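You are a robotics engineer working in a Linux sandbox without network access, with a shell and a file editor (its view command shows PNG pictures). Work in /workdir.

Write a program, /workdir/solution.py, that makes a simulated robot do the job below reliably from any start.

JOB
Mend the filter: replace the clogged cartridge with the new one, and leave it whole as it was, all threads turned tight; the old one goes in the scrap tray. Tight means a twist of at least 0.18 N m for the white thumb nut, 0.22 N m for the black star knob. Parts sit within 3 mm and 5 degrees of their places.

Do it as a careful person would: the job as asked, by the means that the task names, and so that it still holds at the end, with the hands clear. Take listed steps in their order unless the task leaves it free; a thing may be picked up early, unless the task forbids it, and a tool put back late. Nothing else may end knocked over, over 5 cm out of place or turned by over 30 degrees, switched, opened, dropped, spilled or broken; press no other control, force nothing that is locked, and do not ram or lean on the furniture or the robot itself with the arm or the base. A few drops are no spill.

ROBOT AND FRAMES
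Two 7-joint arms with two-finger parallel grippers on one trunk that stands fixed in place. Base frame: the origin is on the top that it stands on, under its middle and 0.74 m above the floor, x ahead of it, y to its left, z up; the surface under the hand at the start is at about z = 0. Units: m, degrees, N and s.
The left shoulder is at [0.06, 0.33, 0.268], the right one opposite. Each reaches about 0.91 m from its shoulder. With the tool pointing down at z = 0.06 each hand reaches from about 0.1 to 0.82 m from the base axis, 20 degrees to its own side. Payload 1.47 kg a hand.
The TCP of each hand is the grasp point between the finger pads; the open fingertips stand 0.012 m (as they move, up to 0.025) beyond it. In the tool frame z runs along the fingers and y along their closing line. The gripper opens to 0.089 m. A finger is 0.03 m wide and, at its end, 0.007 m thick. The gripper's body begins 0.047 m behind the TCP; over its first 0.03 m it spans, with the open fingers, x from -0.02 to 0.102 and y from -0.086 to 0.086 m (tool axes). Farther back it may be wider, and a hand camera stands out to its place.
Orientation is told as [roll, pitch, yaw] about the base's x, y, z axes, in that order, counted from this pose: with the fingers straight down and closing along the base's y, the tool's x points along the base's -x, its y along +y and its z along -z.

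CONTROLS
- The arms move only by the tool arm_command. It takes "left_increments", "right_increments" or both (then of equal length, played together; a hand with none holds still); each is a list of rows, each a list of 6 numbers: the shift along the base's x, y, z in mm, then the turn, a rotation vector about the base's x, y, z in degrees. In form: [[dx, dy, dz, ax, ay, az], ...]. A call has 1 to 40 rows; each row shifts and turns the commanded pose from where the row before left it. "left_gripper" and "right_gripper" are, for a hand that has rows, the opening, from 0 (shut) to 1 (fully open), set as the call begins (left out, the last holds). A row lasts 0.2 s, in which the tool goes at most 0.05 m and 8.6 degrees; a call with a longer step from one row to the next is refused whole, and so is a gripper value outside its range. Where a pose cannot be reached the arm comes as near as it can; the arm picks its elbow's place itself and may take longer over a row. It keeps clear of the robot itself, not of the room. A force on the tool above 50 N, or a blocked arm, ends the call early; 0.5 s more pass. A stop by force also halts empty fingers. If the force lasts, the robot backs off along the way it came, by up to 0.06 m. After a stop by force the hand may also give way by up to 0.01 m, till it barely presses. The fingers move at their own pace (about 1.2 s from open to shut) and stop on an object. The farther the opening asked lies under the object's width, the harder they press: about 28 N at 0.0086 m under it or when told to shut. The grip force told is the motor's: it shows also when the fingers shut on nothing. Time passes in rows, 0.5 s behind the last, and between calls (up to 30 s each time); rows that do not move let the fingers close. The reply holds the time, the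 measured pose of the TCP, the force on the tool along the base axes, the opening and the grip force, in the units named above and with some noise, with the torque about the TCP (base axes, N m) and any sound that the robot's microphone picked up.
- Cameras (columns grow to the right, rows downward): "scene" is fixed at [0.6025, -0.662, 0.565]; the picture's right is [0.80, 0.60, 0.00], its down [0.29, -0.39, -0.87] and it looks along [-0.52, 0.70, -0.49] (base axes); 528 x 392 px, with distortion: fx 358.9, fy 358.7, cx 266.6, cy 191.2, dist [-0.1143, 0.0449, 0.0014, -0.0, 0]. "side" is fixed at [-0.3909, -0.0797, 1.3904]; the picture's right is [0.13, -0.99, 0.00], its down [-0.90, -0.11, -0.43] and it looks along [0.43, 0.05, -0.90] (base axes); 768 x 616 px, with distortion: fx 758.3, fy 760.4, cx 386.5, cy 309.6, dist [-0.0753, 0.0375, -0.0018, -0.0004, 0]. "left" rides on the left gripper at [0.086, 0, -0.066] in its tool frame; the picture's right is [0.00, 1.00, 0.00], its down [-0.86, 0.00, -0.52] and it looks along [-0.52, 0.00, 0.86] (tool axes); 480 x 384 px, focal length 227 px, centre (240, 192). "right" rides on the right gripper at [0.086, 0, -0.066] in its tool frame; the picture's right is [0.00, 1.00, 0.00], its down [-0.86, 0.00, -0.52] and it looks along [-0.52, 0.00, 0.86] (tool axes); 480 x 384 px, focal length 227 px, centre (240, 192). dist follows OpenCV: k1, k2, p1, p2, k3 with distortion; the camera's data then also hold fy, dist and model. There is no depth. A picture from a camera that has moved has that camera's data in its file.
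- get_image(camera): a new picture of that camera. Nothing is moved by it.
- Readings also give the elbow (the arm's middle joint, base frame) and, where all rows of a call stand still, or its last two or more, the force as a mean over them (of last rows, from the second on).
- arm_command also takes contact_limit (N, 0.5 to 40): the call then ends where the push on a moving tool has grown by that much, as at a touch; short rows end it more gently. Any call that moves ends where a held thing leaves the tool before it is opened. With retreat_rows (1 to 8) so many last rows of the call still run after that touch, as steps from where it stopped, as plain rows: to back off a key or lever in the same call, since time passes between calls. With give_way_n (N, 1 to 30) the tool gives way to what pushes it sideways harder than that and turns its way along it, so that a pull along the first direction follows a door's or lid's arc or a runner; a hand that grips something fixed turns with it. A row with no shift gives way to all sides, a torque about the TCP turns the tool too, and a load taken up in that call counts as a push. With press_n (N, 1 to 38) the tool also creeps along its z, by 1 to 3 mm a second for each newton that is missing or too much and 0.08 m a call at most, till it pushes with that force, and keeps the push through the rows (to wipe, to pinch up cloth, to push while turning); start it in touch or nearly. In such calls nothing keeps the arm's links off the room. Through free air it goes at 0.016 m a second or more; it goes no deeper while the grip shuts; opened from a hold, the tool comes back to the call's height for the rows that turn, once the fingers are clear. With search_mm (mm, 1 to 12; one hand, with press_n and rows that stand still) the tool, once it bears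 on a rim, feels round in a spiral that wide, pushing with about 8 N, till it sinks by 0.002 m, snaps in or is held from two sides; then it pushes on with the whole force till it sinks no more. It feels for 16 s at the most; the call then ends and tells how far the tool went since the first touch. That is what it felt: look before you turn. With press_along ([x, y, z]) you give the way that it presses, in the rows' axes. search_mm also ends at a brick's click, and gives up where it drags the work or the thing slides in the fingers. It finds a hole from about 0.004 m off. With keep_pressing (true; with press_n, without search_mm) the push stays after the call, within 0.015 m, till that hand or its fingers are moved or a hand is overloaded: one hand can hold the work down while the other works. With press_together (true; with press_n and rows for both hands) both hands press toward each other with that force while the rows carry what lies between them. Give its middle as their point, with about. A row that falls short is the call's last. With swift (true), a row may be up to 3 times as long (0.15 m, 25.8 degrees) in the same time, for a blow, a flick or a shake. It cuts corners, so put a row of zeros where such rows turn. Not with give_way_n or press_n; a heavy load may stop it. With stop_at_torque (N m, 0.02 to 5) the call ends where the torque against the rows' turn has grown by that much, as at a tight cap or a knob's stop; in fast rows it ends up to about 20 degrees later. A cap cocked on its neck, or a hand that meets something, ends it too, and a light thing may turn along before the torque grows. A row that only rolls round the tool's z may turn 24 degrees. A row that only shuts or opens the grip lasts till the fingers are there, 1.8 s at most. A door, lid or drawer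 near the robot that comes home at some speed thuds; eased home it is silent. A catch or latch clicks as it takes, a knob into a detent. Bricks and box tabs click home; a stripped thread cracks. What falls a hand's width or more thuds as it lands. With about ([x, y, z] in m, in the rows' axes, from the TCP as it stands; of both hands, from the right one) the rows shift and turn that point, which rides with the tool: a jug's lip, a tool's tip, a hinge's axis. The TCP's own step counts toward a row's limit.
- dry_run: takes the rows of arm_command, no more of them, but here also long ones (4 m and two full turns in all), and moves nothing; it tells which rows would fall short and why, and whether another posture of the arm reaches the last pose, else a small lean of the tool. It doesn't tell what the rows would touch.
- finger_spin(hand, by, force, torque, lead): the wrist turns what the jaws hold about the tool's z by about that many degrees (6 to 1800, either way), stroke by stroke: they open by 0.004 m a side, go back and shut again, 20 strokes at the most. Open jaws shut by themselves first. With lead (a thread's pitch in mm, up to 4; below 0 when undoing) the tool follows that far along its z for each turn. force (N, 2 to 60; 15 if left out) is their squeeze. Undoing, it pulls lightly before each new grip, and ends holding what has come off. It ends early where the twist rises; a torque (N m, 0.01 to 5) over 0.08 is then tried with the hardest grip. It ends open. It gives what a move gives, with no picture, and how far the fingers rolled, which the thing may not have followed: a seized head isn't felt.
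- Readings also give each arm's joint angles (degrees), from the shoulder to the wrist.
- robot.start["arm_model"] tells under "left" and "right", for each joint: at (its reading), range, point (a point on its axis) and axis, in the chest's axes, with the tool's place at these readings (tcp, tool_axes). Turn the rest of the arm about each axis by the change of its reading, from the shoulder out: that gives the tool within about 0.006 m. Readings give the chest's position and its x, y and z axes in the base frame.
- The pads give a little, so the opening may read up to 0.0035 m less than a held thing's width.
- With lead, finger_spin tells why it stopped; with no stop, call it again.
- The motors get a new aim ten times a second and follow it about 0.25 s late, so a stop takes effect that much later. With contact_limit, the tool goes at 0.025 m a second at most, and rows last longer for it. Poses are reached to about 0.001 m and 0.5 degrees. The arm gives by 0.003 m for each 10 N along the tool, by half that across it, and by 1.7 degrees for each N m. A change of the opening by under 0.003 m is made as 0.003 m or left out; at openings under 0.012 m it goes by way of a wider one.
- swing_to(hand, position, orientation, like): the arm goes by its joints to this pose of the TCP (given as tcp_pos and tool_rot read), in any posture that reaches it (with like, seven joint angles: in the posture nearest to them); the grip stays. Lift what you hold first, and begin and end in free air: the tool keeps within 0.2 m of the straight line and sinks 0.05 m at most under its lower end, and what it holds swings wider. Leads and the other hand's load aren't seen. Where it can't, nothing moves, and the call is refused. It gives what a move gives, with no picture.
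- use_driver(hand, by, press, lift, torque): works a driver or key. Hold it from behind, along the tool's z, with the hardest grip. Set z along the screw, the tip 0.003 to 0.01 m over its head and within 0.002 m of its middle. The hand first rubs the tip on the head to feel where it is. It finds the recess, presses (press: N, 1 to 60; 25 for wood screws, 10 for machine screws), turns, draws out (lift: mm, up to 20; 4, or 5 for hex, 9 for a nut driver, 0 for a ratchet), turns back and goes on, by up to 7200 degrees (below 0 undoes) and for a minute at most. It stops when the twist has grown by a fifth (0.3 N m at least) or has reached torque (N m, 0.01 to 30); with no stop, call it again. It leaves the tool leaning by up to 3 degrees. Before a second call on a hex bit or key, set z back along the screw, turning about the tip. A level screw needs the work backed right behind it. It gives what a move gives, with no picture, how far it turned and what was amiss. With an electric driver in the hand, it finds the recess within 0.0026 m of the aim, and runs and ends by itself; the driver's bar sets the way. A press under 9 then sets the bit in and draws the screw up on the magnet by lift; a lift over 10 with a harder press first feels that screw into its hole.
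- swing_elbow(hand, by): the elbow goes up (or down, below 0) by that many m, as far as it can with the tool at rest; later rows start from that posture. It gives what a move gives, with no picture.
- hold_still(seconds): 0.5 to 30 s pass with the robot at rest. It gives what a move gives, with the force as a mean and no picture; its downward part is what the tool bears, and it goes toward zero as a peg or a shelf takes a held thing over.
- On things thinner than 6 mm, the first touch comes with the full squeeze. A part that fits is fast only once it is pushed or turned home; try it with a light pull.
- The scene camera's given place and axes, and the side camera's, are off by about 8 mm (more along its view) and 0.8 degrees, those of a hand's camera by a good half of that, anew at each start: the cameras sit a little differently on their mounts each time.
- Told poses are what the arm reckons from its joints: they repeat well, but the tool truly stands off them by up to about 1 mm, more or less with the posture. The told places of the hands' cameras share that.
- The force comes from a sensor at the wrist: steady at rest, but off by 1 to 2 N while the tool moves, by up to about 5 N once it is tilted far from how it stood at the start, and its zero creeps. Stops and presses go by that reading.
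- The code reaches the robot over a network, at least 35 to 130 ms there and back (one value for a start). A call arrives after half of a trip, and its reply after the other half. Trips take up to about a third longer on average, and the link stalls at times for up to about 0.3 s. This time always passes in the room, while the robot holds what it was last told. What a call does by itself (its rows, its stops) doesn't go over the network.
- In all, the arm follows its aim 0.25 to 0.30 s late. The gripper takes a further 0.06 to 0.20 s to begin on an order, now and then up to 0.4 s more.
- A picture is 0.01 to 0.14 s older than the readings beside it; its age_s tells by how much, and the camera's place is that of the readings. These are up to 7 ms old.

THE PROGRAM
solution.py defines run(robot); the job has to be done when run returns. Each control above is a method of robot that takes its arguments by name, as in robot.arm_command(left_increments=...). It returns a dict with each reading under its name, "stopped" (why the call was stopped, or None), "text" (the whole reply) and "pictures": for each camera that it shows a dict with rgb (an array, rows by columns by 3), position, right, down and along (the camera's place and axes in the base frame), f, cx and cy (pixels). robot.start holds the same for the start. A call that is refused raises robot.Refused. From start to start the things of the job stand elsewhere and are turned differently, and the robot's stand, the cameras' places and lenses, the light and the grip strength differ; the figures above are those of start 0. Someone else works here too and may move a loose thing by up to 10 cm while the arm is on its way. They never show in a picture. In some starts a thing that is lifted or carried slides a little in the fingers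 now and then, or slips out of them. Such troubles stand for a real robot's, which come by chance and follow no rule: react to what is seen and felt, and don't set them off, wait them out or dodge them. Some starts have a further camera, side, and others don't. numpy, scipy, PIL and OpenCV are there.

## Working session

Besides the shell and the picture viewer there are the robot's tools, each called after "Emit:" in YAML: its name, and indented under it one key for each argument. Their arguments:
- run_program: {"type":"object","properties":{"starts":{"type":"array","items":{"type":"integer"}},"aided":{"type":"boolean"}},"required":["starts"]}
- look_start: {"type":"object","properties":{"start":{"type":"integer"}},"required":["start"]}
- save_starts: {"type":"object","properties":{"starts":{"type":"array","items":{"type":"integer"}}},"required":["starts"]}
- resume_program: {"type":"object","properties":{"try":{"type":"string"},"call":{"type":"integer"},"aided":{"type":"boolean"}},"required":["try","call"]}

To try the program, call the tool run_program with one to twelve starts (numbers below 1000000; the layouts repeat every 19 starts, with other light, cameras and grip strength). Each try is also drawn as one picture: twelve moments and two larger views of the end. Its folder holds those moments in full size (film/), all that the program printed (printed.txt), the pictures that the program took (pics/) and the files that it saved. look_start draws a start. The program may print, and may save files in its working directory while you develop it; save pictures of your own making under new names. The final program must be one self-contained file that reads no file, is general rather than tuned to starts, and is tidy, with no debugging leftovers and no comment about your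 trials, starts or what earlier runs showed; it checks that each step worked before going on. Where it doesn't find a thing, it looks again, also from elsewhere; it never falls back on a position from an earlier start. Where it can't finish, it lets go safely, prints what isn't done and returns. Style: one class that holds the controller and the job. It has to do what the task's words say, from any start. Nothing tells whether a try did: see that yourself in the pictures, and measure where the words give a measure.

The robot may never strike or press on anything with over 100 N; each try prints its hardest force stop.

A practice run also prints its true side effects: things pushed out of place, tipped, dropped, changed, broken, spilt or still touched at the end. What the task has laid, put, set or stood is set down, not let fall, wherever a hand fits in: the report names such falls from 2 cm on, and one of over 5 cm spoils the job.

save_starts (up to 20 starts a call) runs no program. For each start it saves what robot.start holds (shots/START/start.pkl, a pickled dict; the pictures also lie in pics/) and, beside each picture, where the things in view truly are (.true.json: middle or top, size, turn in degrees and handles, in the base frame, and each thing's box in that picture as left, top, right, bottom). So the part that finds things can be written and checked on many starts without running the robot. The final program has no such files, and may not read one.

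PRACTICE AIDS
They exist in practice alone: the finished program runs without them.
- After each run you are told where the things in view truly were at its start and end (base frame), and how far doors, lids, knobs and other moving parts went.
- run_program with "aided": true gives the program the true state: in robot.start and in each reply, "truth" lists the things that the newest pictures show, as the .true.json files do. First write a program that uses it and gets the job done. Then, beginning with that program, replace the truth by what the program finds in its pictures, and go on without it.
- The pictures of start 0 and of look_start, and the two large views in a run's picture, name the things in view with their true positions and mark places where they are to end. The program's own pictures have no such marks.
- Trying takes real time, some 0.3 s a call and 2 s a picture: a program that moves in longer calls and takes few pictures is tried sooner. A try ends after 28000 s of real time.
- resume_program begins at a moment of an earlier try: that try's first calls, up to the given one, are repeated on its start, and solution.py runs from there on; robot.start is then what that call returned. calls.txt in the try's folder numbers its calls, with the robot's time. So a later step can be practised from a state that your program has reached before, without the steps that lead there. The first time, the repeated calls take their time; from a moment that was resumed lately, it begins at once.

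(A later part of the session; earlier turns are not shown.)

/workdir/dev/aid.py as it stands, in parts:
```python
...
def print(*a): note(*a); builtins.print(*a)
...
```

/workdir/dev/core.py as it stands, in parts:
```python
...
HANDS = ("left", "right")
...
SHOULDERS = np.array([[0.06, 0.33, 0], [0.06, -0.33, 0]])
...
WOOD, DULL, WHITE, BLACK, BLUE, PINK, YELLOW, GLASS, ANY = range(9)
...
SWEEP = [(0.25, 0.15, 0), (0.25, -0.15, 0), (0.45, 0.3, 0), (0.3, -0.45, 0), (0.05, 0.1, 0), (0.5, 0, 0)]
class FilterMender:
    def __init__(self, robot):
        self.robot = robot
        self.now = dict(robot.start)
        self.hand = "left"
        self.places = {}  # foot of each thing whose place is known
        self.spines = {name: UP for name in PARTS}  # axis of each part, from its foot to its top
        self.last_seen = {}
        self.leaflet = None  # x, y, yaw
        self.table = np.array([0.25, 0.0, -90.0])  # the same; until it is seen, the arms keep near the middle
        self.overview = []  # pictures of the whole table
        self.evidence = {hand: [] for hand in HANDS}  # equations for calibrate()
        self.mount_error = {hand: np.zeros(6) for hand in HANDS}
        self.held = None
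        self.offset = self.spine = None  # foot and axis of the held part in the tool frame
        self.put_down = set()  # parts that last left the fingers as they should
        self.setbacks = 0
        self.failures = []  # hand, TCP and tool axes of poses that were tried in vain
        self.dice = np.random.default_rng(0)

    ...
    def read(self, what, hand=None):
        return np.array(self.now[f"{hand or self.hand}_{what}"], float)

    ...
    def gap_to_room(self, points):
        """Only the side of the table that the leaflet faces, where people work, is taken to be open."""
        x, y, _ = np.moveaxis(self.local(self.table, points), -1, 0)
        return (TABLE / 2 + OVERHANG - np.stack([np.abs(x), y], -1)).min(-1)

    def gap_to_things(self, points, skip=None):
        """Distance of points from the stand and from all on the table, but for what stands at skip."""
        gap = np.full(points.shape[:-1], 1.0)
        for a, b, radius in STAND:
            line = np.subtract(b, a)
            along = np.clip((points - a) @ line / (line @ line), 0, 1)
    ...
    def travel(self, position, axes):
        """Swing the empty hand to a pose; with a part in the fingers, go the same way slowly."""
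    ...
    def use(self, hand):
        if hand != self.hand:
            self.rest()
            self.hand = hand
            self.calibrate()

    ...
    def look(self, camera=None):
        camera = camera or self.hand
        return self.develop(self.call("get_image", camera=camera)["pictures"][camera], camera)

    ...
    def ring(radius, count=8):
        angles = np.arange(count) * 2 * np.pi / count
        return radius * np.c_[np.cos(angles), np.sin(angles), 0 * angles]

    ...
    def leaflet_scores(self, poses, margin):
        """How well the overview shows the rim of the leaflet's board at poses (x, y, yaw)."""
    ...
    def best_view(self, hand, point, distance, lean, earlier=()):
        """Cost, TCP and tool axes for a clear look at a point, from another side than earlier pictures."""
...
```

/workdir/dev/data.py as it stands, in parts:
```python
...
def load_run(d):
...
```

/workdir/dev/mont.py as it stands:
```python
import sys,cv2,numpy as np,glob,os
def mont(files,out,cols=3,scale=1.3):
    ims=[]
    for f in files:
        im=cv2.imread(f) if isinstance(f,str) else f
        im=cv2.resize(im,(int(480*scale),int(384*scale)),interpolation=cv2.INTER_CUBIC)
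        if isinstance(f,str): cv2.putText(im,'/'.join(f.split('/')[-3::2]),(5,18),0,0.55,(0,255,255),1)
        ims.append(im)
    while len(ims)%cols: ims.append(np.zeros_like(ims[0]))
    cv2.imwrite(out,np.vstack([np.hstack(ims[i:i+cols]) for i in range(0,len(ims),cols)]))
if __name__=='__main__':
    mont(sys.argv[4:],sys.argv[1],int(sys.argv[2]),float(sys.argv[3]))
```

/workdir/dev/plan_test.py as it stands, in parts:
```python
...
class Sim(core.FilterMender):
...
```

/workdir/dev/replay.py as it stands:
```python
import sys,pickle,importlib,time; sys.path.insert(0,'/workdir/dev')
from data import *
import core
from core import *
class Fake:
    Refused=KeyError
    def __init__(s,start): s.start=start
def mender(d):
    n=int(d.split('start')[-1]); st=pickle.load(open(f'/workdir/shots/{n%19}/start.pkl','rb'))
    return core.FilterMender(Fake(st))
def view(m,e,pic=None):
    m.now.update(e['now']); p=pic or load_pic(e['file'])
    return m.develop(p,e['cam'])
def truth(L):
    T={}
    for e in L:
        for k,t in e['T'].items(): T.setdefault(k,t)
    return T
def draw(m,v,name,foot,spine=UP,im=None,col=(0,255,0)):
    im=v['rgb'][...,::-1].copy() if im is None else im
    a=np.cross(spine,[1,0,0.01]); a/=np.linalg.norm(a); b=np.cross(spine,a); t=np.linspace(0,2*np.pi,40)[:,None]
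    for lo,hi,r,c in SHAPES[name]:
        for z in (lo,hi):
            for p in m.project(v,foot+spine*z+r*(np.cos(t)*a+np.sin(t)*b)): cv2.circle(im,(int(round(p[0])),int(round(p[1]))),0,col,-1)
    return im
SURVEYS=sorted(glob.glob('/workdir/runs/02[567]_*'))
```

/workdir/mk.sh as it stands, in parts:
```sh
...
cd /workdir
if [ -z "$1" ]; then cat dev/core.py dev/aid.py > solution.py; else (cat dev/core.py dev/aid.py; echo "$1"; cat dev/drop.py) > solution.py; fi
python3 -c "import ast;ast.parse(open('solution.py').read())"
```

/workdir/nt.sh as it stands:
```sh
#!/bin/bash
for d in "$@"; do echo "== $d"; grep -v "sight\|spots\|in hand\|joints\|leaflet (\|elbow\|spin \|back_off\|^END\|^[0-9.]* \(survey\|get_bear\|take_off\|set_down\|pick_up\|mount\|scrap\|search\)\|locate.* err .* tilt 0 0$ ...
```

Emit:
run_program:
  starts: [28,29,32,35,42,20,22,24,25,30,31,33]
  aided: true

```text
start 28: the program ran to its end; ended at 6 s after 7 calls; force stops 0; side effects: none; picture: runs/033_start28/film.png
truly, at the start (base frame, m): cartridge middle [0.336, -0.159, 0.03], turned 90.0 degrees; clear filter bell middle [0.247, -0.078, 0.091], turned -45.0 degrees; white thumb nut middle [0.247, -0.078, 0.104], turned -45.0 degrees; black star knob middle [0.247, -0.078, 0.161], turned -45.0 degrees; clogged cartridge middle [0.247, -0.078, 0.064], turned -45.0 degrees; filter scrap top [0.025, 0.173, 0.004], turned -45.0 degrees; leaflet middle [0.489, 0.025, 0.133], turned -37.0 degrees
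truly, at the end (base frame, m): cartridge middle [0.336, -0.159, 0.03], turned 90.0 degrees; clear filter bell middle [0.247, -0.078, 0.091], turned -45.0 degrees; white thumb nut middle [0.247, -0.078, 0.104], turned -45.0 degrees; black star knob middle [0.247, -0.078, 0.161], turned -45.0 degrees; clogged cartridge middle [0.247, -0.078, 0.064], turned -45.0 degrees; filter scrap top [0.025, 0.173, 0.004], turned -45.0 degrees; leaflet middle [0.489, 0.025, 0.133], turned -37.0 degrees
Stopped: the arm did not get there: stopped (left hand): the arm was blocked (forearm on something outside); the commanded pose is now the measured one. Not done: knob to the table, bell to the table, nut to the table, old cartridge to the tray, new cartridge to the filter, nut to the filter, bell to the filter, knob to the filter

start 29: the program ran to its end; ended at 7 s after 7 calls; force stops 0; side effects: none; picture: runs/033_start29/film.png
truly, at the start (base frame, m): cartridge middle [0.328, -0.203, 0.03], turned 8.0 degrees; clear filter bell middle [0.247, -0.078, 0.091], turned -45.0 degrees; white thumb nut middle [0.247, -0.078, 0.104], turned -45.0 degrees; black star knob middle [0.247, -0.078, 0.161], turned -45.0 degrees; clogged cartridge middle [0.247, -0.078, 0.064], turned -45.0 degrees; filter scrap top [0.025, 0.173, 0.004], turned -45.0 degrees; leaflet middle [0.481, -0.04, 0.133], turned -54.0 degrees
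truly, at the end (base frame, m): cartridge middle [0.328, -0.203, 0.03], turned 8.0 degrees; clear filter bell middle [0.247, -0.078, 0.091], turned -45.0 degrees; white thumb nut middle [0.247, -0.078, 0.104], turned -45.0 degrees; black star knob middle [0.247, -0.078, 0.161], turned -45.0 degrees; clogged cartridge middle [0.247, -0.078, 0.064], turned -45.0 degrees; filter scrap top [0.025, 0.173, 0.004], turned -45.0 degrees; leaflet middle [0.481, -0.04, 0.133], turned -54.0 degrees
Stopped: the arm did not get there: stopped (left hand): the arm was blocked (forearm on something outside); the commanded pose is now the measured one. Not done: knob to the table, bell to the table, nut to the table, old cartridge to the tray, new cartridge to the filter, nut to the filter, bell to the filter, knob to the filter

start 32: the program ran to its end; ended at 7 s after 8 calls; force stops 0; side effects: none; picture: runs/033_start32/film.png
truly, at the start (base frame, m): cartridge middle [0.358, -0.32, 0.03], turned -16.0 degrees; clear filter bell middle [0.247, -0.078, 0.091], turned -45.0 degrees; white thumb nut middle [0.247, -0.078, 0.104], turned -45.0 degrees; black star knob middle [0.247, -0.078, 0.161], turned -45.0 degrees; clogged cartridge middle [0.247, -0.078, 0.064], turned -45.0 degrees; filter scrap top [0.025, 0.173, 0.004], turned -45.0 degrees; leaflet middle [0.565, -0.059, 0.133], turned -61.0 degrees
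truly, at the end (base frame, m): cartridge middle [0.358, -0.32, 0.03], turned -16.0 degrees; clear filter bell middle [0.247, -0.078, 0.091], turned -45.0 degrees; white thumb nut middle [0.247, -0.078, 0.104], turned -45.0 degrees; black star knob middle [0.247, -0.078, 0.161], turned -45.0 degrees; clogged cartridge middle [0.247, -0.078, 0.064], turned -45.0 degrees; filter scrap top [0.025, 0.173, 0.004], turned -45.0 degrees; leaflet middle [0.565, -0.059, 0.133], turned -61.0 degrees
Stopped: the arm did not get there: stopped (left hand): the arm was blocked (forearm on something outside); the commanded pose is now the measured one. Not done: knob to the table, bell to the table, nut to the table, old cartridge to the tray, new cartridge to the filter, nut to the filter, bell to the filter, knob to the filter

start 35: the program ran to its end; ended at 7 s after 7 calls; force stops 0; side effects: none; picture: runs/033_start35/film.png
truly, at the start (base frame, m): cartridge middle [0.371, -0.173, 0.03], turned 163.0 degrees; clear filter bell middle [0.247, -0.078, 0.091], turned -45.0 degrees; white thumb nut middle [0.247, -0.078, 0.104], turned -45.0 degrees; black star knob middle [0.247, -0.078, 0.161], turned -45.0 degrees; clogged cartridge middle [0.247, -0.078, 0.064], turned -45.0 degrees; filter scrap top [0.025, 0.173, 0.004], turned -45.0 degrees; leaflet middle [0.469, 0.034, 0.133], turned -45.0 degrees
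truly, at the end (base frame, m): cartridge middle [0.371, -0.173, 0.03], turned 163.0 degrees; clear filter bell middle [0.247, -0.078, 0.091], turned -45.0 degrees; white thumb nut middle [0.247, -0.078, 0.104], turned -45.0 degrees; black star knob middle [0.247, -0.078, 0.161], turned -45.0 degrees; clogged cartridge middle [0.247, -0.078, 0.064], turned -45.0 degrees; filter scrap top [0.025, 0.173, 0.004], turned -45.0 degrees
Stopped: the arm did not get there: stopped (left hand): the arm was blocked (forearm on something outside); the commanded pose is now the measured one. Not done: knob to the table, bell to the table, nut to the table, old cartridge to the tray, new cartridge to the filter, nut to the filter, bell to the filter, knob to the filter

start 42: the program ran to its end; ended at 1130 s after 282 calls; force stops 0; side effects: none; picture: runs/033_start42/film.png
truly, at the start (base frame, m): cartridge middle [0.248, 0.069, 0.03], turned 3.0 degrees; clear filter bell middle [0.177, -0.064, 0.091], turned 135.0 degrees; white thumb nut middle [0.177, -0.064, 0.104], turned 135.0 degrees; black star knob middle [0.177, -0.064, 0.161], turned 135.0 degrees; clogged cartridge middle [0.177, -0.064, 0.064], turned 135.0 degrees; filter scrap top [0.4, -0.315, 0.004], turned 135.0 degrees; scrap tray middle [0.4, -0.315, 0.015], turned 135.0 degrees
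truly, at the end (base frame, m): cartridge middle [0.177, -0.064, 0.064], turned -66.0 degrees; clear filter bell middle [0.177, -0.064, 0.091], turned 135.0 degrees; white thumb nut middle [0.177, -0.064, 0.104], turned -177.0 degrees; black star knob middle [0.177, -0.064, 0.161], turned -90.0 degrees; clogged cartridge middle [0.399, -0.326, 0.034], turned -26.0 degrees; filter scrap top [0.4, -0.315, 0.004], turned 135.0 degrees

start 20: the program ran to its end; ended at 1099 s after 243 calls; force stops 0; side effects: none; picture: runs/033_start20/film.png
truly, at the start (base frame, m): cartridge middle [0.256, -0.177, 0.03], turned 70.0 degrees; clear filter bell middle [0.22, -0.03, 0.091], turned -90.0 degrees; white thumb nut middle [0.22, -0.03, 0.104], turned -90.0 degrees; black star knob middle [0.22, -0.03, 0.161], turned -90.0 degrees; clogged cartridge middle [0.22, -0.03, 0.064], turned -90.0 degrees; filter scrap top [0.24, 0.305, 0.004], turned -90.0 degrees; leaflet middle [0.481, -0.262, 0.133], turned -86.0 degrees; scrap tray middle [0.24, 0.305, 0.015], turned -90.0 degrees
truly, at the end (base frame, m): cartridge middle [0.221, -0.03, 0.064], turned 39.0 degrees; clear filter bell middle [0.22, -0.03, 0.091], turned -86.0 degrees; white thumb nut middle [0.22, -0.03, 0.104], turned 65.0 degrees; black star knob middle [0.22, -0.03, 0.161], turned 61.0 degrees; clogged cartridge middle [0.241, 0.302, 0.034], turned -55.0 degrees; filter scrap top [0.24, 0.305, 0.004], turned -90.0 degrees

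start 22: the program ran to its end; ended at 1119 s after 290 calls; force stops 0; side effects: none; picture: runs/033_start22/film.png
truly, at the start (base frame, m): cartridge middle [0.182, -0.316, 0.03], turned 140.0 degrees; clear filter bell middle [0.22, -0.03, 0.091], turned -90.0 degrees; white thumb nut middle [0.22, -0.03, 0.104], turned -90.0 degrees; black star knob middle [0.22, -0.03, 0.161], turned -90.0 degrees; clogged cartridge middle [0.22, -0.03, 0.064], turned -90.0 degrees; filter scrap top [0.24, 0.305, 0.004], turned -90.0 degrees; leaflet middle [0.462, -0.34, 0.133], turned -108.0 degrees
truly, at the end (base frame, m): cartridge middle [0.22, -0.03, 0.064], turned -161.0 degrees; clear filter bell middle [0.219, -0.03, 0.091], turned -43.0 degrees; white thumb nut middle [0.22, -0.03, 0.104], turned 112.0 degrees; black star knob middle [0.22, -0.03, 0.161], turned -157.0 degrees; clogged cartridge middle [0.242, 0.3, 0.034], turned -29.0 degrees; filter scrap top [0.24, 0.305, 0.004], turned -90.0 degrees

start 24: the program ran to its end; ended at 1049 s after 222 calls; force stops 0; side effects: none; picture: runs/033_start24/film.png
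truly, at the start (base frame, m): cartridge middle [0.215, -0.269, 0.03], turned -119.0 degrees; clear filter bell middle [0.22, -0.03, 0.091], turned -90.0 degrees; white thumb nut middle [0.22, -0.03, 0.104], turned -90.0 degrees; black star knob middle [0.22, -0.03, 0.161], turned -90.0 degrees; clogged cartridge middle [0.22, -0.03, 0.064], turned -90.0 degrees; filter scrap top [0.24, 0.305, 0.004], turned -90.0 degrees; leaflet middle [0.479, -0.108, 0.133], turned -94.0 degrees; scrap tray middle [0.24, 0.305, 0.015], turned -90.0 degrees
truly, at the end (base frame, m): cartridge middle [0.22, -0.031, 0.064], turned 151.0 degrees; clear filter bell middle [0.22, -0.03, 0.091], turned -89.0 degrees; white thumb nut middle [0.22, -0.03, 0.104], turned 79.0 degrees; black star knob middle [0.22, -0.03, 0.161], turned 59.0 degrees; clogged cartridge middle [0.249, 0.31, 0.034], turned -20.0 degrees; filter scrap top [0.24, 0.305, 0.004], turned -90.0 degrees

start 25: the program ran to its end; ended at 1052 s after 236 calls; force stops 0; side effects: none; picture: runs/033_start25/film.png
truly, at the start (base frame, m): cartridge middle [0.255, -0.208, 0.03], turned -50.0 degrees; clear filter bell middle [0.22, -0.03, 0.091], turned -90.0 degrees; white thumb nut middle [0.22, -0.03, 0.104], turned -90.0 degrees; black star knob middle [0.22, -0.03, 0.161], turned -90.0 degrees; clogged cartridge middle [0.22, -0.03, 0.064], turned -90.0 degrees; filter scrap top [0.24, 0.305, 0.004], turned -90.0 degrees; leaflet middle [0.464, -0.34, 0.133], turned -82.0 degrees; scrap tray middle [0.24, 0.305, 0.015], turned -90.0 degrees
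truly, at the end (base frame, m): cartridge middle [0.22, -0.031, 0.064], turned -179.0 degrees; clear filter bell middle [0.221, -0.03, 0.091], turned -90.0 degrees; white thumb nut middle [0.22, -0.03, 0.104], turned 79.0 degrees; black star knob middle [0.22, -0.03, 0.161], turned 50.0 degrees; clogged cartridge middle [0.241, 0.304, 0.034], turned -50.0 degrees

start 30: the program ran to its end; ended at 1071 s after 248 calls; force stops 0; side effects: none; picture: runs/033_start30/film.png
truly, at the start (base frame, m): cartridge middle [0.271, -0.145, 0.03], turned -101.0 degrees; clear filter bell middle [0.22, -0.03, 0.091], turned -90.0 degrees; white thumb nut middle [0.22, -0.03, 0.104], turned -90.0 degrees; black star knob middle [0.22, -0.03, 0.161], turned -90.0 degrees; clogged cartridge middle [0.22, -0.03, 0.064], turned -90.0 degrees; filter scrap top [0.24, 0.305, 0.004], turned -90.0 degrees; leaflet middle [0.504, -0.178, 0.133], turned -103.0 degrees; scrap tray middle [0.24, 0.305, 0.015], turned -90.0 degrees
truly, at the end (base frame, m): cartridge middle [0.22, -0.03, 0.064], turned -112.0 degrees; clear filter bell middle [0.22, -0.031, 0.091], turned -90.0 degrees; white thumb nut middle [0.22, -0.03, 0.104], turned -105.0 degrees; black star knob middle [0.22, -0.03, 0.161], turned -28.0 degrees; clogged cartridge middle [0.245, 0.309, 0.034], turned -83.0 degrees; filter scrap top [0.24, 0.305, 0.004], turned -90.0 degrees

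start 31: the program ran to its end; ended at 1026 s after 220 calls; force stops 0; side effects: none; picture: runs/033_start31/film.png
truly, at the start (base frame, m): cartridge middle [0.282, -0.193, 0.03], turned -70.0 degrees; clear filter bell middle [0.22, -0.03, 0.091], turned -90.0 degrees; white thumb nut middle [0.22, -0.03, 0.104], turned -90.0 degrees; black star knob middle [0.22, -0.03, 0.161], turned -90.0 degrees; clogged cartridge middle [0.22, -0.03, 0.064], turned -90.0 degrees; filter scrap top [0.24, 0.305, 0.004], turned -90.0 degrees; leaflet middle [0.459, -0.321, 0.133], turned -97.0 degrees; scrap tray middle [0.24, 0.305, 0.015], turned -90.0 degrees
truly, at the end (base frame, m): cartridge middle [0.22, -0.03, 0.064], turned 170.0 degrees; clear filter bell middle [0.22, -0.03, 0.091], turned -90.0 degrees; white thumb nut middle [0.22, -0.03, 0.104], turned 79.0 degrees; black star knob middle [0.22, -0.03, 0.161], turned 61.0 degrees; clogged cartridge middle [0.246, 0.302, 0.034], turned -55.0 degrees; filter scrap top [0.24, 0.305, 0.004], turned -90.0 degrees

start 33: the program ran to its end; ended at 1213 s after 327 calls; force stops 0; side effects: none; picture: runs/033_start33/film.png
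truly, at the start (base frame, m): cartridge middle [0.142, -0.152, 0.03], turned 112.0 degrees; clear filter bell middle [0.22, -0.03, 0.091], turned -90.0 degrees; white thumb nut middle [0.22, -0.03, 0.104], turned -90.0 degrees; black star knob middle [0.22, -0.03, 0.161], turned -90.0 degrees; clogged cartridge middle [0.22, -0.03, 0.064], turned -90.0 degrees; filter scrap top [0.24, 0.305, 0.004], turned -90.0 degrees; leaflet middle [0.488, -0.201, 0.133], turned -90.0 degrees; scrap tray middle [0.24, 0.305, 0.015], turned -90.0 degrees
truly, at the end (base frame, m): cartridge middle [0.22, -0.03, 0.064], turned 73.0 degrees; clear filter bell middle [0.221, -0.03, 0.091], turned -55.0 degrees; white thumb nut middle [0.22, -0.03, 0.104], turned -155.0 degrees; black star knob middle [0.22, -0.03, 0.161], turned 127.0 degrees; clogged cartridge middle [0.246, 0.309, 0.034], turned -70.0 degrees; filter scrap top [0.24, 0.305, 0.004], turned -90.0 degrees
```

```bash
cd /workdir && python3 - <<'EOF'
p='dev/core.py'; s=open(p).read()
def rep(a,b,n=1):
    global s
    assert s.count(a)==n,(a,s.count(a)); s=s.replace(a,b)
rep('''        self.leaflet = None  # x, y, yaw
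        self.table = np.array([0.25, 0.0, -90.0])  # the same; until it is seen, the arms keep near the middle
''','''        self.leaflet = self.table = None  # x, y, yaw
''')
rep('''        """Only the side of the table that the leaflet faces, where people work, is taken to be open."""
''','''        """Only the side of the table that the leaflet faces, where people work, is taken to be open.

        Until the table has been seen, the arms keep close to where they began.
        """
        if self.table is None:
            begun = np.vstack([SHOULDERS] + [self.robot.start[f"{hand}_tcp_pos"] for hand in HANDS])
            sides = self.ring(1.0, 16).T
            return ((begun @ sides).max(0) + 0.21 - points @ sides).min(-1)
''')
open(p,'w').write(s)
EOF
W=175 ./nt.sh runs/033_start{42,20,22,24,25,30,31,33}
cd dev; cat > t_x.py <<'EOF'
from plan_test import *
for n in range(19):
    m=Sim(mender(f'/start{n}').robot); m.log=[]; m.gaps=[1,1]; out=[]
    for pt in SWEEP[:2]:
        m.use('left' if pt[1]>0 else 'right'); views=[]
        for lean in (-25,-20):
            c,p,a=m.best_view(m.hand,np.array(pt),.55,lean,views); m.travel(p,a); views.append(m.look()); out+=[round(c,1),m.read('joint angles')[:2].round()]
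    print(n,*out,m.gaps)
EOF
python3 t_x.py
```

```text
== runs/033_start42
    535.6 SLID after nut [ 0.5  0.1 -3.8] 0
TROUBLE set_down something is under the old cartridge
TROUBLE scrap something is under the old cartridge
== runs/033_start20
    323.6 MOVED leaflet [0.481, -0.262, 0.133] [0.539, -0.266, 0.133] 0 tcp [ 0.4451 -0.1044  0.1649]
    329.5 MOVED leaflet [0.539, -0.266, 0.133] [0.549, -0.27, 0.133] 0 tcp [ 0.4448 -0.1043  0.2028]
    676.8 SEARCHED nut None [ 0.219  -0.0291  0.1304]
== runs/033_start22
    811.3 CALL FAILED arm_command the bell slipped out of the fingers [ 0.4432 -0.0028  0.1705] None
TROUBLE pick_up the bell slipped out of the fingers
    830.6 examine bell [ 0.458 -0.011  0.103] [281.78   0.44] [ 0.4591 -0.0107 -0.0011] [0. 0. 1.] tilt 0 [[0.459, -0.011, 0.057], 0]
    830.6 FOUND bell [ 0.4591 -0.0107 -0.0011] [0. 0. 1.] err [ 0.1  0.3 -1.6] tilt 0 0
    871.9 arm_command STOPPED stopped in row 3 (right hand): it sank and bears again, or is held from two sides; the commanded pose is now the measured one [ 0.2187 -0.0312  0
    871.9 SEARCHED bell stopped in row 3 (right hand): it sank and bears again, or is held from two sides; the commanded pose is now the measured one [ 0.2187 -0.0312  0.1533]
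    886.2 MOVED black star knob [0.37, 0.096, 0.014] [0.321, 0.167, 0.014] 0 tcp [0.3703 0.0965 0.0723]
    886.2 locate knob [0.07] [0.321, 0.167, 0.014] 0
TROUBLE pick_up the knob is not where it should be
    910.4 examine knob [0.3191 0.168  0.016 ] [161.49   0.52] [ 0.3216  0.1682 -0.0002] [0. 0. 1.] tilt 0 [[0.321, 0.167, 0.014], 0]
    910.4 FOUND knob [ 0.3216  0.1682 -0.0002] [0. 0. 1.] err [ 0.6  1.2 -0.2] tilt 0 0
== runs/033_start24
== runs/033_start25
== runs/033_start30
    837.7 MOVED black star knob [0.346, 0.12, 0.014] [0.367, 0.032, 0.014] 0 tcp [0.3452 0.1197 0.0731]
    837.7 locate knob [0.03] [0.367, 0.032, 0.014] 0
TROUBLE pick_up the knob is not where it should be
    858.9 examine knob [0.3671 0.0326 0.016 ] [179.26   0.55] [0.3664 0.0317 0.0006] [0. 0. 1.] tilt 0 [[0.367, 0.032, 0.014], 0]
    858.9 FOUND knob [0.3664 0.0317 0.0006] [0. 0. 1.] err [-0.6 -0.3  0.6] tilt 0 0
== runs/033_start31
    247.6 SLID after knob [0.7 0.1 3.2] 0
    540.5 SLID after old cartridge [-0.8  0.2  4.2] 2
    540.5 SLID before old cartridge [-0.8  0.2  4.2] 2
    543.6 SLID after old cartridge [-0.1 -0.2  4.5] 2
== runs/033_start33
    608.5 MOVED white thumb nut [0.47, 0.121, 0.01] [0.486, 0.058, 0.01] 0 tcp [0.4704 0.1211 0.0726]
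    608.5 locate nut [0.02] [0.486, 0.058, 0.01] 0
TROUBLE pick_up the nut is not where it should be
    642.5 examine nut [0.4852 0.0571 0.012 ] [298.13   0.51] [0.487  0.058  0.0005] [0. 0. 1.] tilt 0 [[0.486, 0.058, 0.01], 0]
    642.5 FOUND nut [0.487  0.058  0.0005] [0. 0. 1.] err [1.  0.  0.5] tilt 0 0
TROUBLE pick_up the nut cannot be reached
TROUBLE pick_up the nut cannot be reached
    690.4 examine nut [0.4846 0.0563 0.012 ] [296.64   0.5 ] [0.4871 0.058  0.0003] [0. 0. 1.] tilt 0 [[0.486, 0.058, 0.01], 0]
    690.4 FOUND nut [0.4871 0.058  0.0003] [0. 0. 1.] err [ 1.1 -0.   0.3] tilt 0 0
TROUBLE pick_up the nut cannot be reached
TROUBLE pick_up something keeps the fingers from the nut
    707.5 LONG PLAN 11 5 [0.4869 0.0578 0.0932] [0.4328 0.0575 0.2464]
    716.9 MOVED leaflet [0.488, -0.201, 0.133] [0.492, -0.201, 0.133] 0 tcp [0.4327 0.0571 0.2461]
    748.5 examine nut [0.4849 0.057  0.012 ] [262.74   0.46] [ 0.487   0.0585 -0.0003] [0. 0. 1.] tilt 0 [[0.486, 0.058, 0.01], 0]
    748.5 FOUND nut [ 0.487   0.0585 -0.0003] [0. 0. 1.] err [ 1.   0.5 -0.3] tilt 0 0
    785.8 MOVED leaflet [0.493, -0.201, 0.133] [0.505, -0.204, 0.133] 0 tcp [0.4862 0.0584 0.0826]
    996.0 arm_command STOPPED stopped in row 3 (right hand): it sank and bears again, or is held from two sides; the commanded pose is now the measured one [ 0.2198 -0.029   0
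    996.0 SEARCHED bell stopped in row 3 (right hand): it sank and bears again, or is held from two sides; the commanded pose is now the measured one [ 0.2198 -0.029   0.1558]
    1003.8 arm_command STOPPED stopped in row 3 (right hand): it sank and bears again, or is held from two sides; the commanded pose is now the measured one [ 0.2214 -0.0288  
    1003.8 SEARCHED bell stopped in row 3 (right hand): it sank and bears again, or is held from two sides; the commanded pose is now the measured one [ 0.2214 -0.0288  0.1555
0 1.1 [ 53. -19.] 8.1 [ 37. -30.] 1.1 [ 53. -19.] 8.1 [ 37. -30.] [1, np.float64(0.009098931192378396)]
1 1.1 [ 53. -19.] 8.1 [ 37. -30.] 1.1 [ 53. -19.] 8.0 [ 37. -30.] [1, np.float64(0.009162161818280584)]
2 1.1 [ 53. -19.] 8.1 [ 37. -30.] 1.1 [ 53. -19.] 8.1 [ 37. -30.] [1, np.float64(0.009075153851880374)]
3 1.1 [ 53. -19.] 8.1 [ 37. -30.] 1.1 [ 53. -19.] 8.1 [ 37. -30.] [1, np.float64(0.009065175465568093)]Traceback (most recent call last):
  File "/workdir/dev/t_x.py", line 5, in <module>
    m.use('left' if pt[1]>0 else 'right'); views=[]
    ~~~~~^^^^^^^^^^^^^^^^^^^^^^^^^^^^^^^^
  File "/workdir/dev/plan_test.py", line 37, in use
    super().use(h)
    ~~~~~~~~~~~^^^
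  File "/workdir/dev/core.py", line 442, in use
    self.rest()
    ~~~~~~~~~^^
  File "/workdir/dev/plan_test.py", line 60, in f
    try: return base(s,*a)
                ~~~~^^^^^^
  File "/workdir/dev/core.py", line 438, in rest
    self.travel(position[0], axes[0])
    ~~~~~~~~~~~^^^^^^^^^^^^^^^^^^^^^^
  File "/workdir/dev/core.py", line 424, in travel
    route = self.plan(position, axes)
  File "/workdir/dev/core.py", line 404, in plan
    raise RuntimeError("there is no free way for the arm")
RuntimeError: there is no free way for the arm
```

```bash
cd /workdir && grep -n "leaflet" runs/033_start20/notes.txt | cut -c1-200; awk '$1>225 && $1<335' runs/033_start20/notes.txt | cut -c1-170 | head -50; echo; grep -n "leaflet" runs/033_start33/notes.txt | cut -c1-200; awk '$1>535 && $1<600 || /TROUBLE/' runs/033_start42/notes.txt | cut -c1-170; ls runs/033_start20/pics | head -60 | tr '\n' ' '
```

```text
2:    17.0 leaflet (array([ 0.2141, -0.0257, 89.604 ]), np.float32(3.5354152)) False
3:    17.0 leaflet (array([  -0.3599,   -0.488 , -167.822 ]), np.float64(0.334370152488211)) ([0.481, -0.262, 0.133], -86.0)
7:    37.4 leaflet (array([ 0.2141, -0.0257, 89.604 ]), np.float32(3.5354152)) False
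8:    37.4 leaflet (array([  -0.3662,   -0.48  , -174.357 ]), np.float64(0.334370152488211)) ([0.481, -0.262, 0.133], -86.0)
12:    56.1 leaflet (array([ 0.2164, -0.04  , 90.396 ]), np.float32(4.2669754)) False
13:    56.1 leaflet (array([  -0.3599,   -0.4943, -167.029 ]), np.float64(0.334370152488211)) ([0.481, -0.262, 0.133], -86.0)
38:    323.6 MOVED leaflet [0.481, -0.262, 0.133] [0.539, -0.266, 0.133] 0 tcp [ 0.4451 -0.1044  0.1649]
41:    329.5 MOVED leaflet [0.539, -0.266, 0.133] [0.549, -0.27, 0.133] 0 tcp [ 0.4448 -0.1043  0.2028]
106:END 1099.0 58 [('cartridge', [0.221, -0.03, 0.064], 0), ('clear filter bell', [0.22, -0.03, 0.091], 0), ('white thumb nut', [0.22, -0.03, 0.104], 0), ('black star knob', [0.221, -0.031, 0.202], 0)
    274.9 spin it has come off its th 0.192
    284.9 elbow [ 49.9 -14.6  15.3 132.9   4.1  61.2  25.1]
284.9 set_down left knob (array([0.3702, 0.0956, 0.    ]),)
    284.9 in hand before knob [-0.7 -0.   0.8] 0
    290.5 in hand after knob [-0.9  0.1  1.4] 1
    290.5 joints [ 37.    0.1   0.  145.1   0.3  34.8  -3.4]
    296.6 locate knob [0.56] err [-0.2  1.4  0. ] tilt 0 0
    296.6 sight knob True 0.57 [220.3 -29.6   0. ] [-0.6  5.  -1.9 -3.4 -1.9  0.7]
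296.6 take_off left None ('bell',)
    301.7 sight bell True 0.45 [220.3 -29.6   0. ] [-0.5  5.1 -1.9 -3.4 -2.1  1.3]
318.1 set_down left bell (array([ 0.4453, -0.1046,  0.    ]),)
    318.1 in hand before bell [0.7 0.2 0.5] 0
    323.6 MOVED leaflet [0.481, -0.262, 0.133] [0.539, -0.266, 0.133] 0 tcp [ 0.4451 -0.1044  0.1649]
    323.6 in hand after bell [-1.   0.4  0.4] 1
    323.6 joints [53.6 24.5 -6.3 95.2  3.2 60.5 -3.8]
    329.5 MOVED leaflet [0.539, -0.266, 0.133] [0.549, -0.27, 0.133] 0 tcp [ 0.4448 -0.1043  0.2028]
    329.5 locate bell [0.42] err [ 0.  -0.1 -0.5] tilt 0 0
329.5 take_off left None ('nut',)

2:    16.9 leaflet (array([ 0.2344, -0.0257, 90.396 ]), np.float32(4.2932043)) False
3:    16.9 leaflet (array([  0.4643,  -0.1857, -90.    ]), np.float64(0.7603009911773164)) ([0.488, -0.201, 0.133], -90.0)
93:    716.9 MOVED leaflet [0.488, -0.201, 0.133] [0.492, -0.201, 0.133] 0 tcp [0.4327 0.0571 0.2461]
108:    785.8 MOVED leaflet [0.493, -0.201, 0.133] [0.505, -0.204, 0.133] 0 tcp [0.4862 0.0584 0.0826]
139:END 1213.2 75 [('cartridge', [0.22, -0.03, 0.064], 0), ('clear filter bell', [0.221, -0.03, 0.091], 0), ('white thumb nut', [0.22, -0.03, 0.104], 0), ('black star knob', [0.22, -0.032, 0.202], 1),
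    535.6 SLID after nut [ 0.5  0.1 -3.8] 0
    535.6 joints [ 47.2  27.2  18.3 108.1 -11.3  46.5  61.5]
    541.8 locate nut [0.47] err [-0.7  0.5 -0. ] tilt 0 0
    541.8 sight nut True 0.47 [177.1 -63.7   0. ] [ 2.5  1.7 -0.7 -0.7  3.7  3.6]
541.8 take_off left None ('old cartridge',)
    546.6 sight old cartridge True 0.62 [177.1 -63.7   0. ] [ 2.7  1.7 -2.  -0.6  3.   5.3]
565.3 scrap left old cartridge ()
    565.3 in hand before old cartridge [-0.3  0.1 -0.8] 0
    572.6 in hand after old cartridge [-0.5 -0.2 -0.8] 0
    572.6 joints [56.  53.5 -5.5 54.2 39.4 69.1 89.9]
    572.6 spots tray [([366.0, -352.0, 10.0], 0.62), ([381.0, -314.0, 10.0], 0.58)] [0.4, -0.315, 0.015]
    572.6 in hand before old cartridge [-0.5 -0.2 -0.8] 0
    576.6 in hand after old cartridge [-0.7 -0.2 -0.9] 0
    576.6 joints [58.8 56.4 -4.4 49.5 38.2 68.3 93.8]
    576.6 spots tray [([368.0, -360.0, 10.0], 0.58), ([364.0, -312.0, 10.0], 0.55)] [0.4, -0.315, 0.015]
576.6 set_down left old cartridge (array([ 0.3662, -0.352 ,  0.004 ]),)
    576.6 in hand before old cartridge [-0.7 -0.2 -0.9] 0
    579.9 in hand after old cartridge [-0.5 -0.6 -0.6] 0
    579.9 joints [60.3 60.4 -6.4 52.5 42.2 63.2 89. ]
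TROUBLE set_down something is under the old cartridge
TROUBLE scrap something is under the old cartridge
581.9 back_off left old cartridge ()
584.2 set_down left old cartridge (array([0.0521, 0.1613, 0.    ]),)
    584.2 in hand before old cartridge [-0.7  0.2 -1.5] 0
    596.5 in hand after old cartridge [ 0.1  0.  -0.4] 0
    596.5 joints [ 75.2 -20.3  -0.4 161.4  13.9  70.   16.7]
000_left.json 000_left.png 000_right.json 000_right.png 000_scene.json 000_scene.png 000_side.json 000_side.png 001_scene.json 001_scene.png 002_side.json 002_side.png 003_left.json 003_left.png 004_right.json 004_right.png 006_left.json 006_left.png 009_left.json 009_left.png 014_right.json 014_right.png 016_right.json 016_right.png 023_left.json 023_left.png 025_left.json 025_left.png 030_right.json 030_right.png 033_right.json 033_right.png 040_left.json 040_left.png 042_left.json 042_left.png 046_left.json 046_left.png 050_left.json 050_left.png 067_left.json 067_left.png 071_left.json 071_left.png 075_left.json 075_left.png 079_left.json 079_left.png 088_left.json 088_left.png 092_left.json 092_left.png 096_left.json 096_left.png 099_left.json 099_left.png 115_left.json 115_left.png 118_left.json 118_left.png 
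```

```bash
cd /workdir && P=runs/033_start20/pics; python3 dev/mont.py v/a.png 4 1.0 $P/001_scene.png $P/002_side.png $P/003_left.png $P/004_right.png $P/006_left.png $P/009_left.png $P/014_right.png $P/016_right.png $P/023_left.png $P/025_left.png $P/030_right.png $P/033_right.png; grep -n "get_image" runs/033_start42/calls.txt | awk '$2>570 && $2<580'
```

```text
113:113 572.8 s get_image
114:114 572.9 s get_image
115:115 573.1 s get_image
116:116 573.2 s get_image
117:117 573.7 s get_image
120:120 576.7 s get_image
121:121 576.9 s get_image
122:122 577.0 s get_image
123:123 577.2 s get_image
124:124 577.6 s get_image
```

View /workdir/v/a.png

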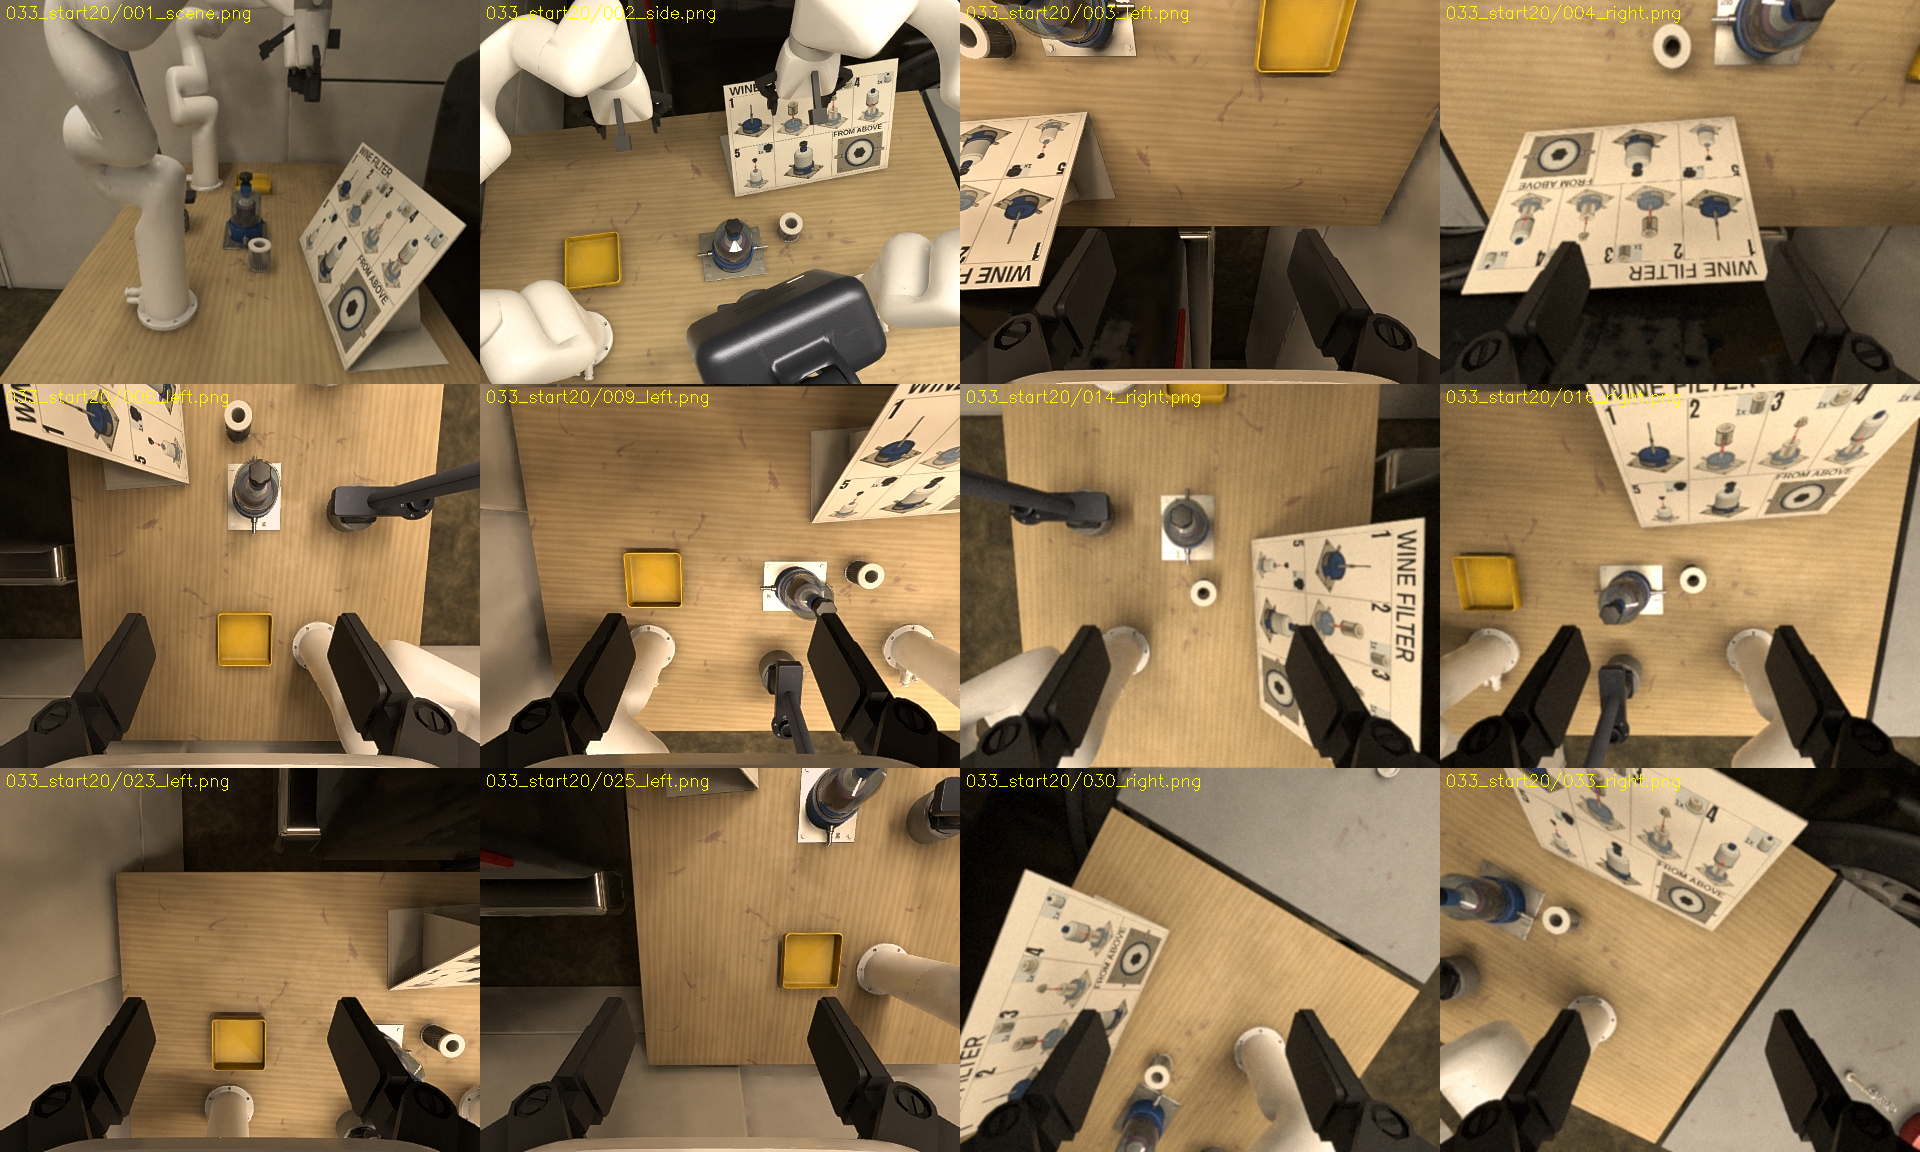

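```bash
cd /workdir/dev && cat > t_x.py <<'EOF'
from replay import *
from mont import mont
d='/workdir/runs/033_start20'; L=load_run(d); m=mender(d); m.overview=[view(m,e) for e in L[:8]]
print(m.leaflet_scores(np.array([[.461,-.262,-86.]]),.016),m.leaflet_scores(np.array([[.461,-.262,-86.]]),.035))
ims=[]
for v in m.overview:
    c=v['colours']; ims.append((np.dstack([c[...,WHITE],c[...,WOOD],c[...,YELLOW]])*255*(0.4+0.6*v['seen'][...,None])).astype(np.uint8))
d='/workdir/runs/033_start42'; L=load_run(d); m=mender(d)
for e in L:
    if 572.7<e['now']['time']<573.8: 
        v=view(m,e); c=v['colours']; ims+=[v['rgb'][...,::-1].copy(),(np.dstack([c[...,WHITE],c[...,WOOD],c[...,YELLOW]])*255*(0.4+0.6*v['seen'][...,None])).astype(np.uint8)]
mont(ims[:8]+ims[-8:],'/workdir/v/a.png',4,1.0)
EOF
python3 t_x.py
```

```text
[0.2592] [0.2324]
```

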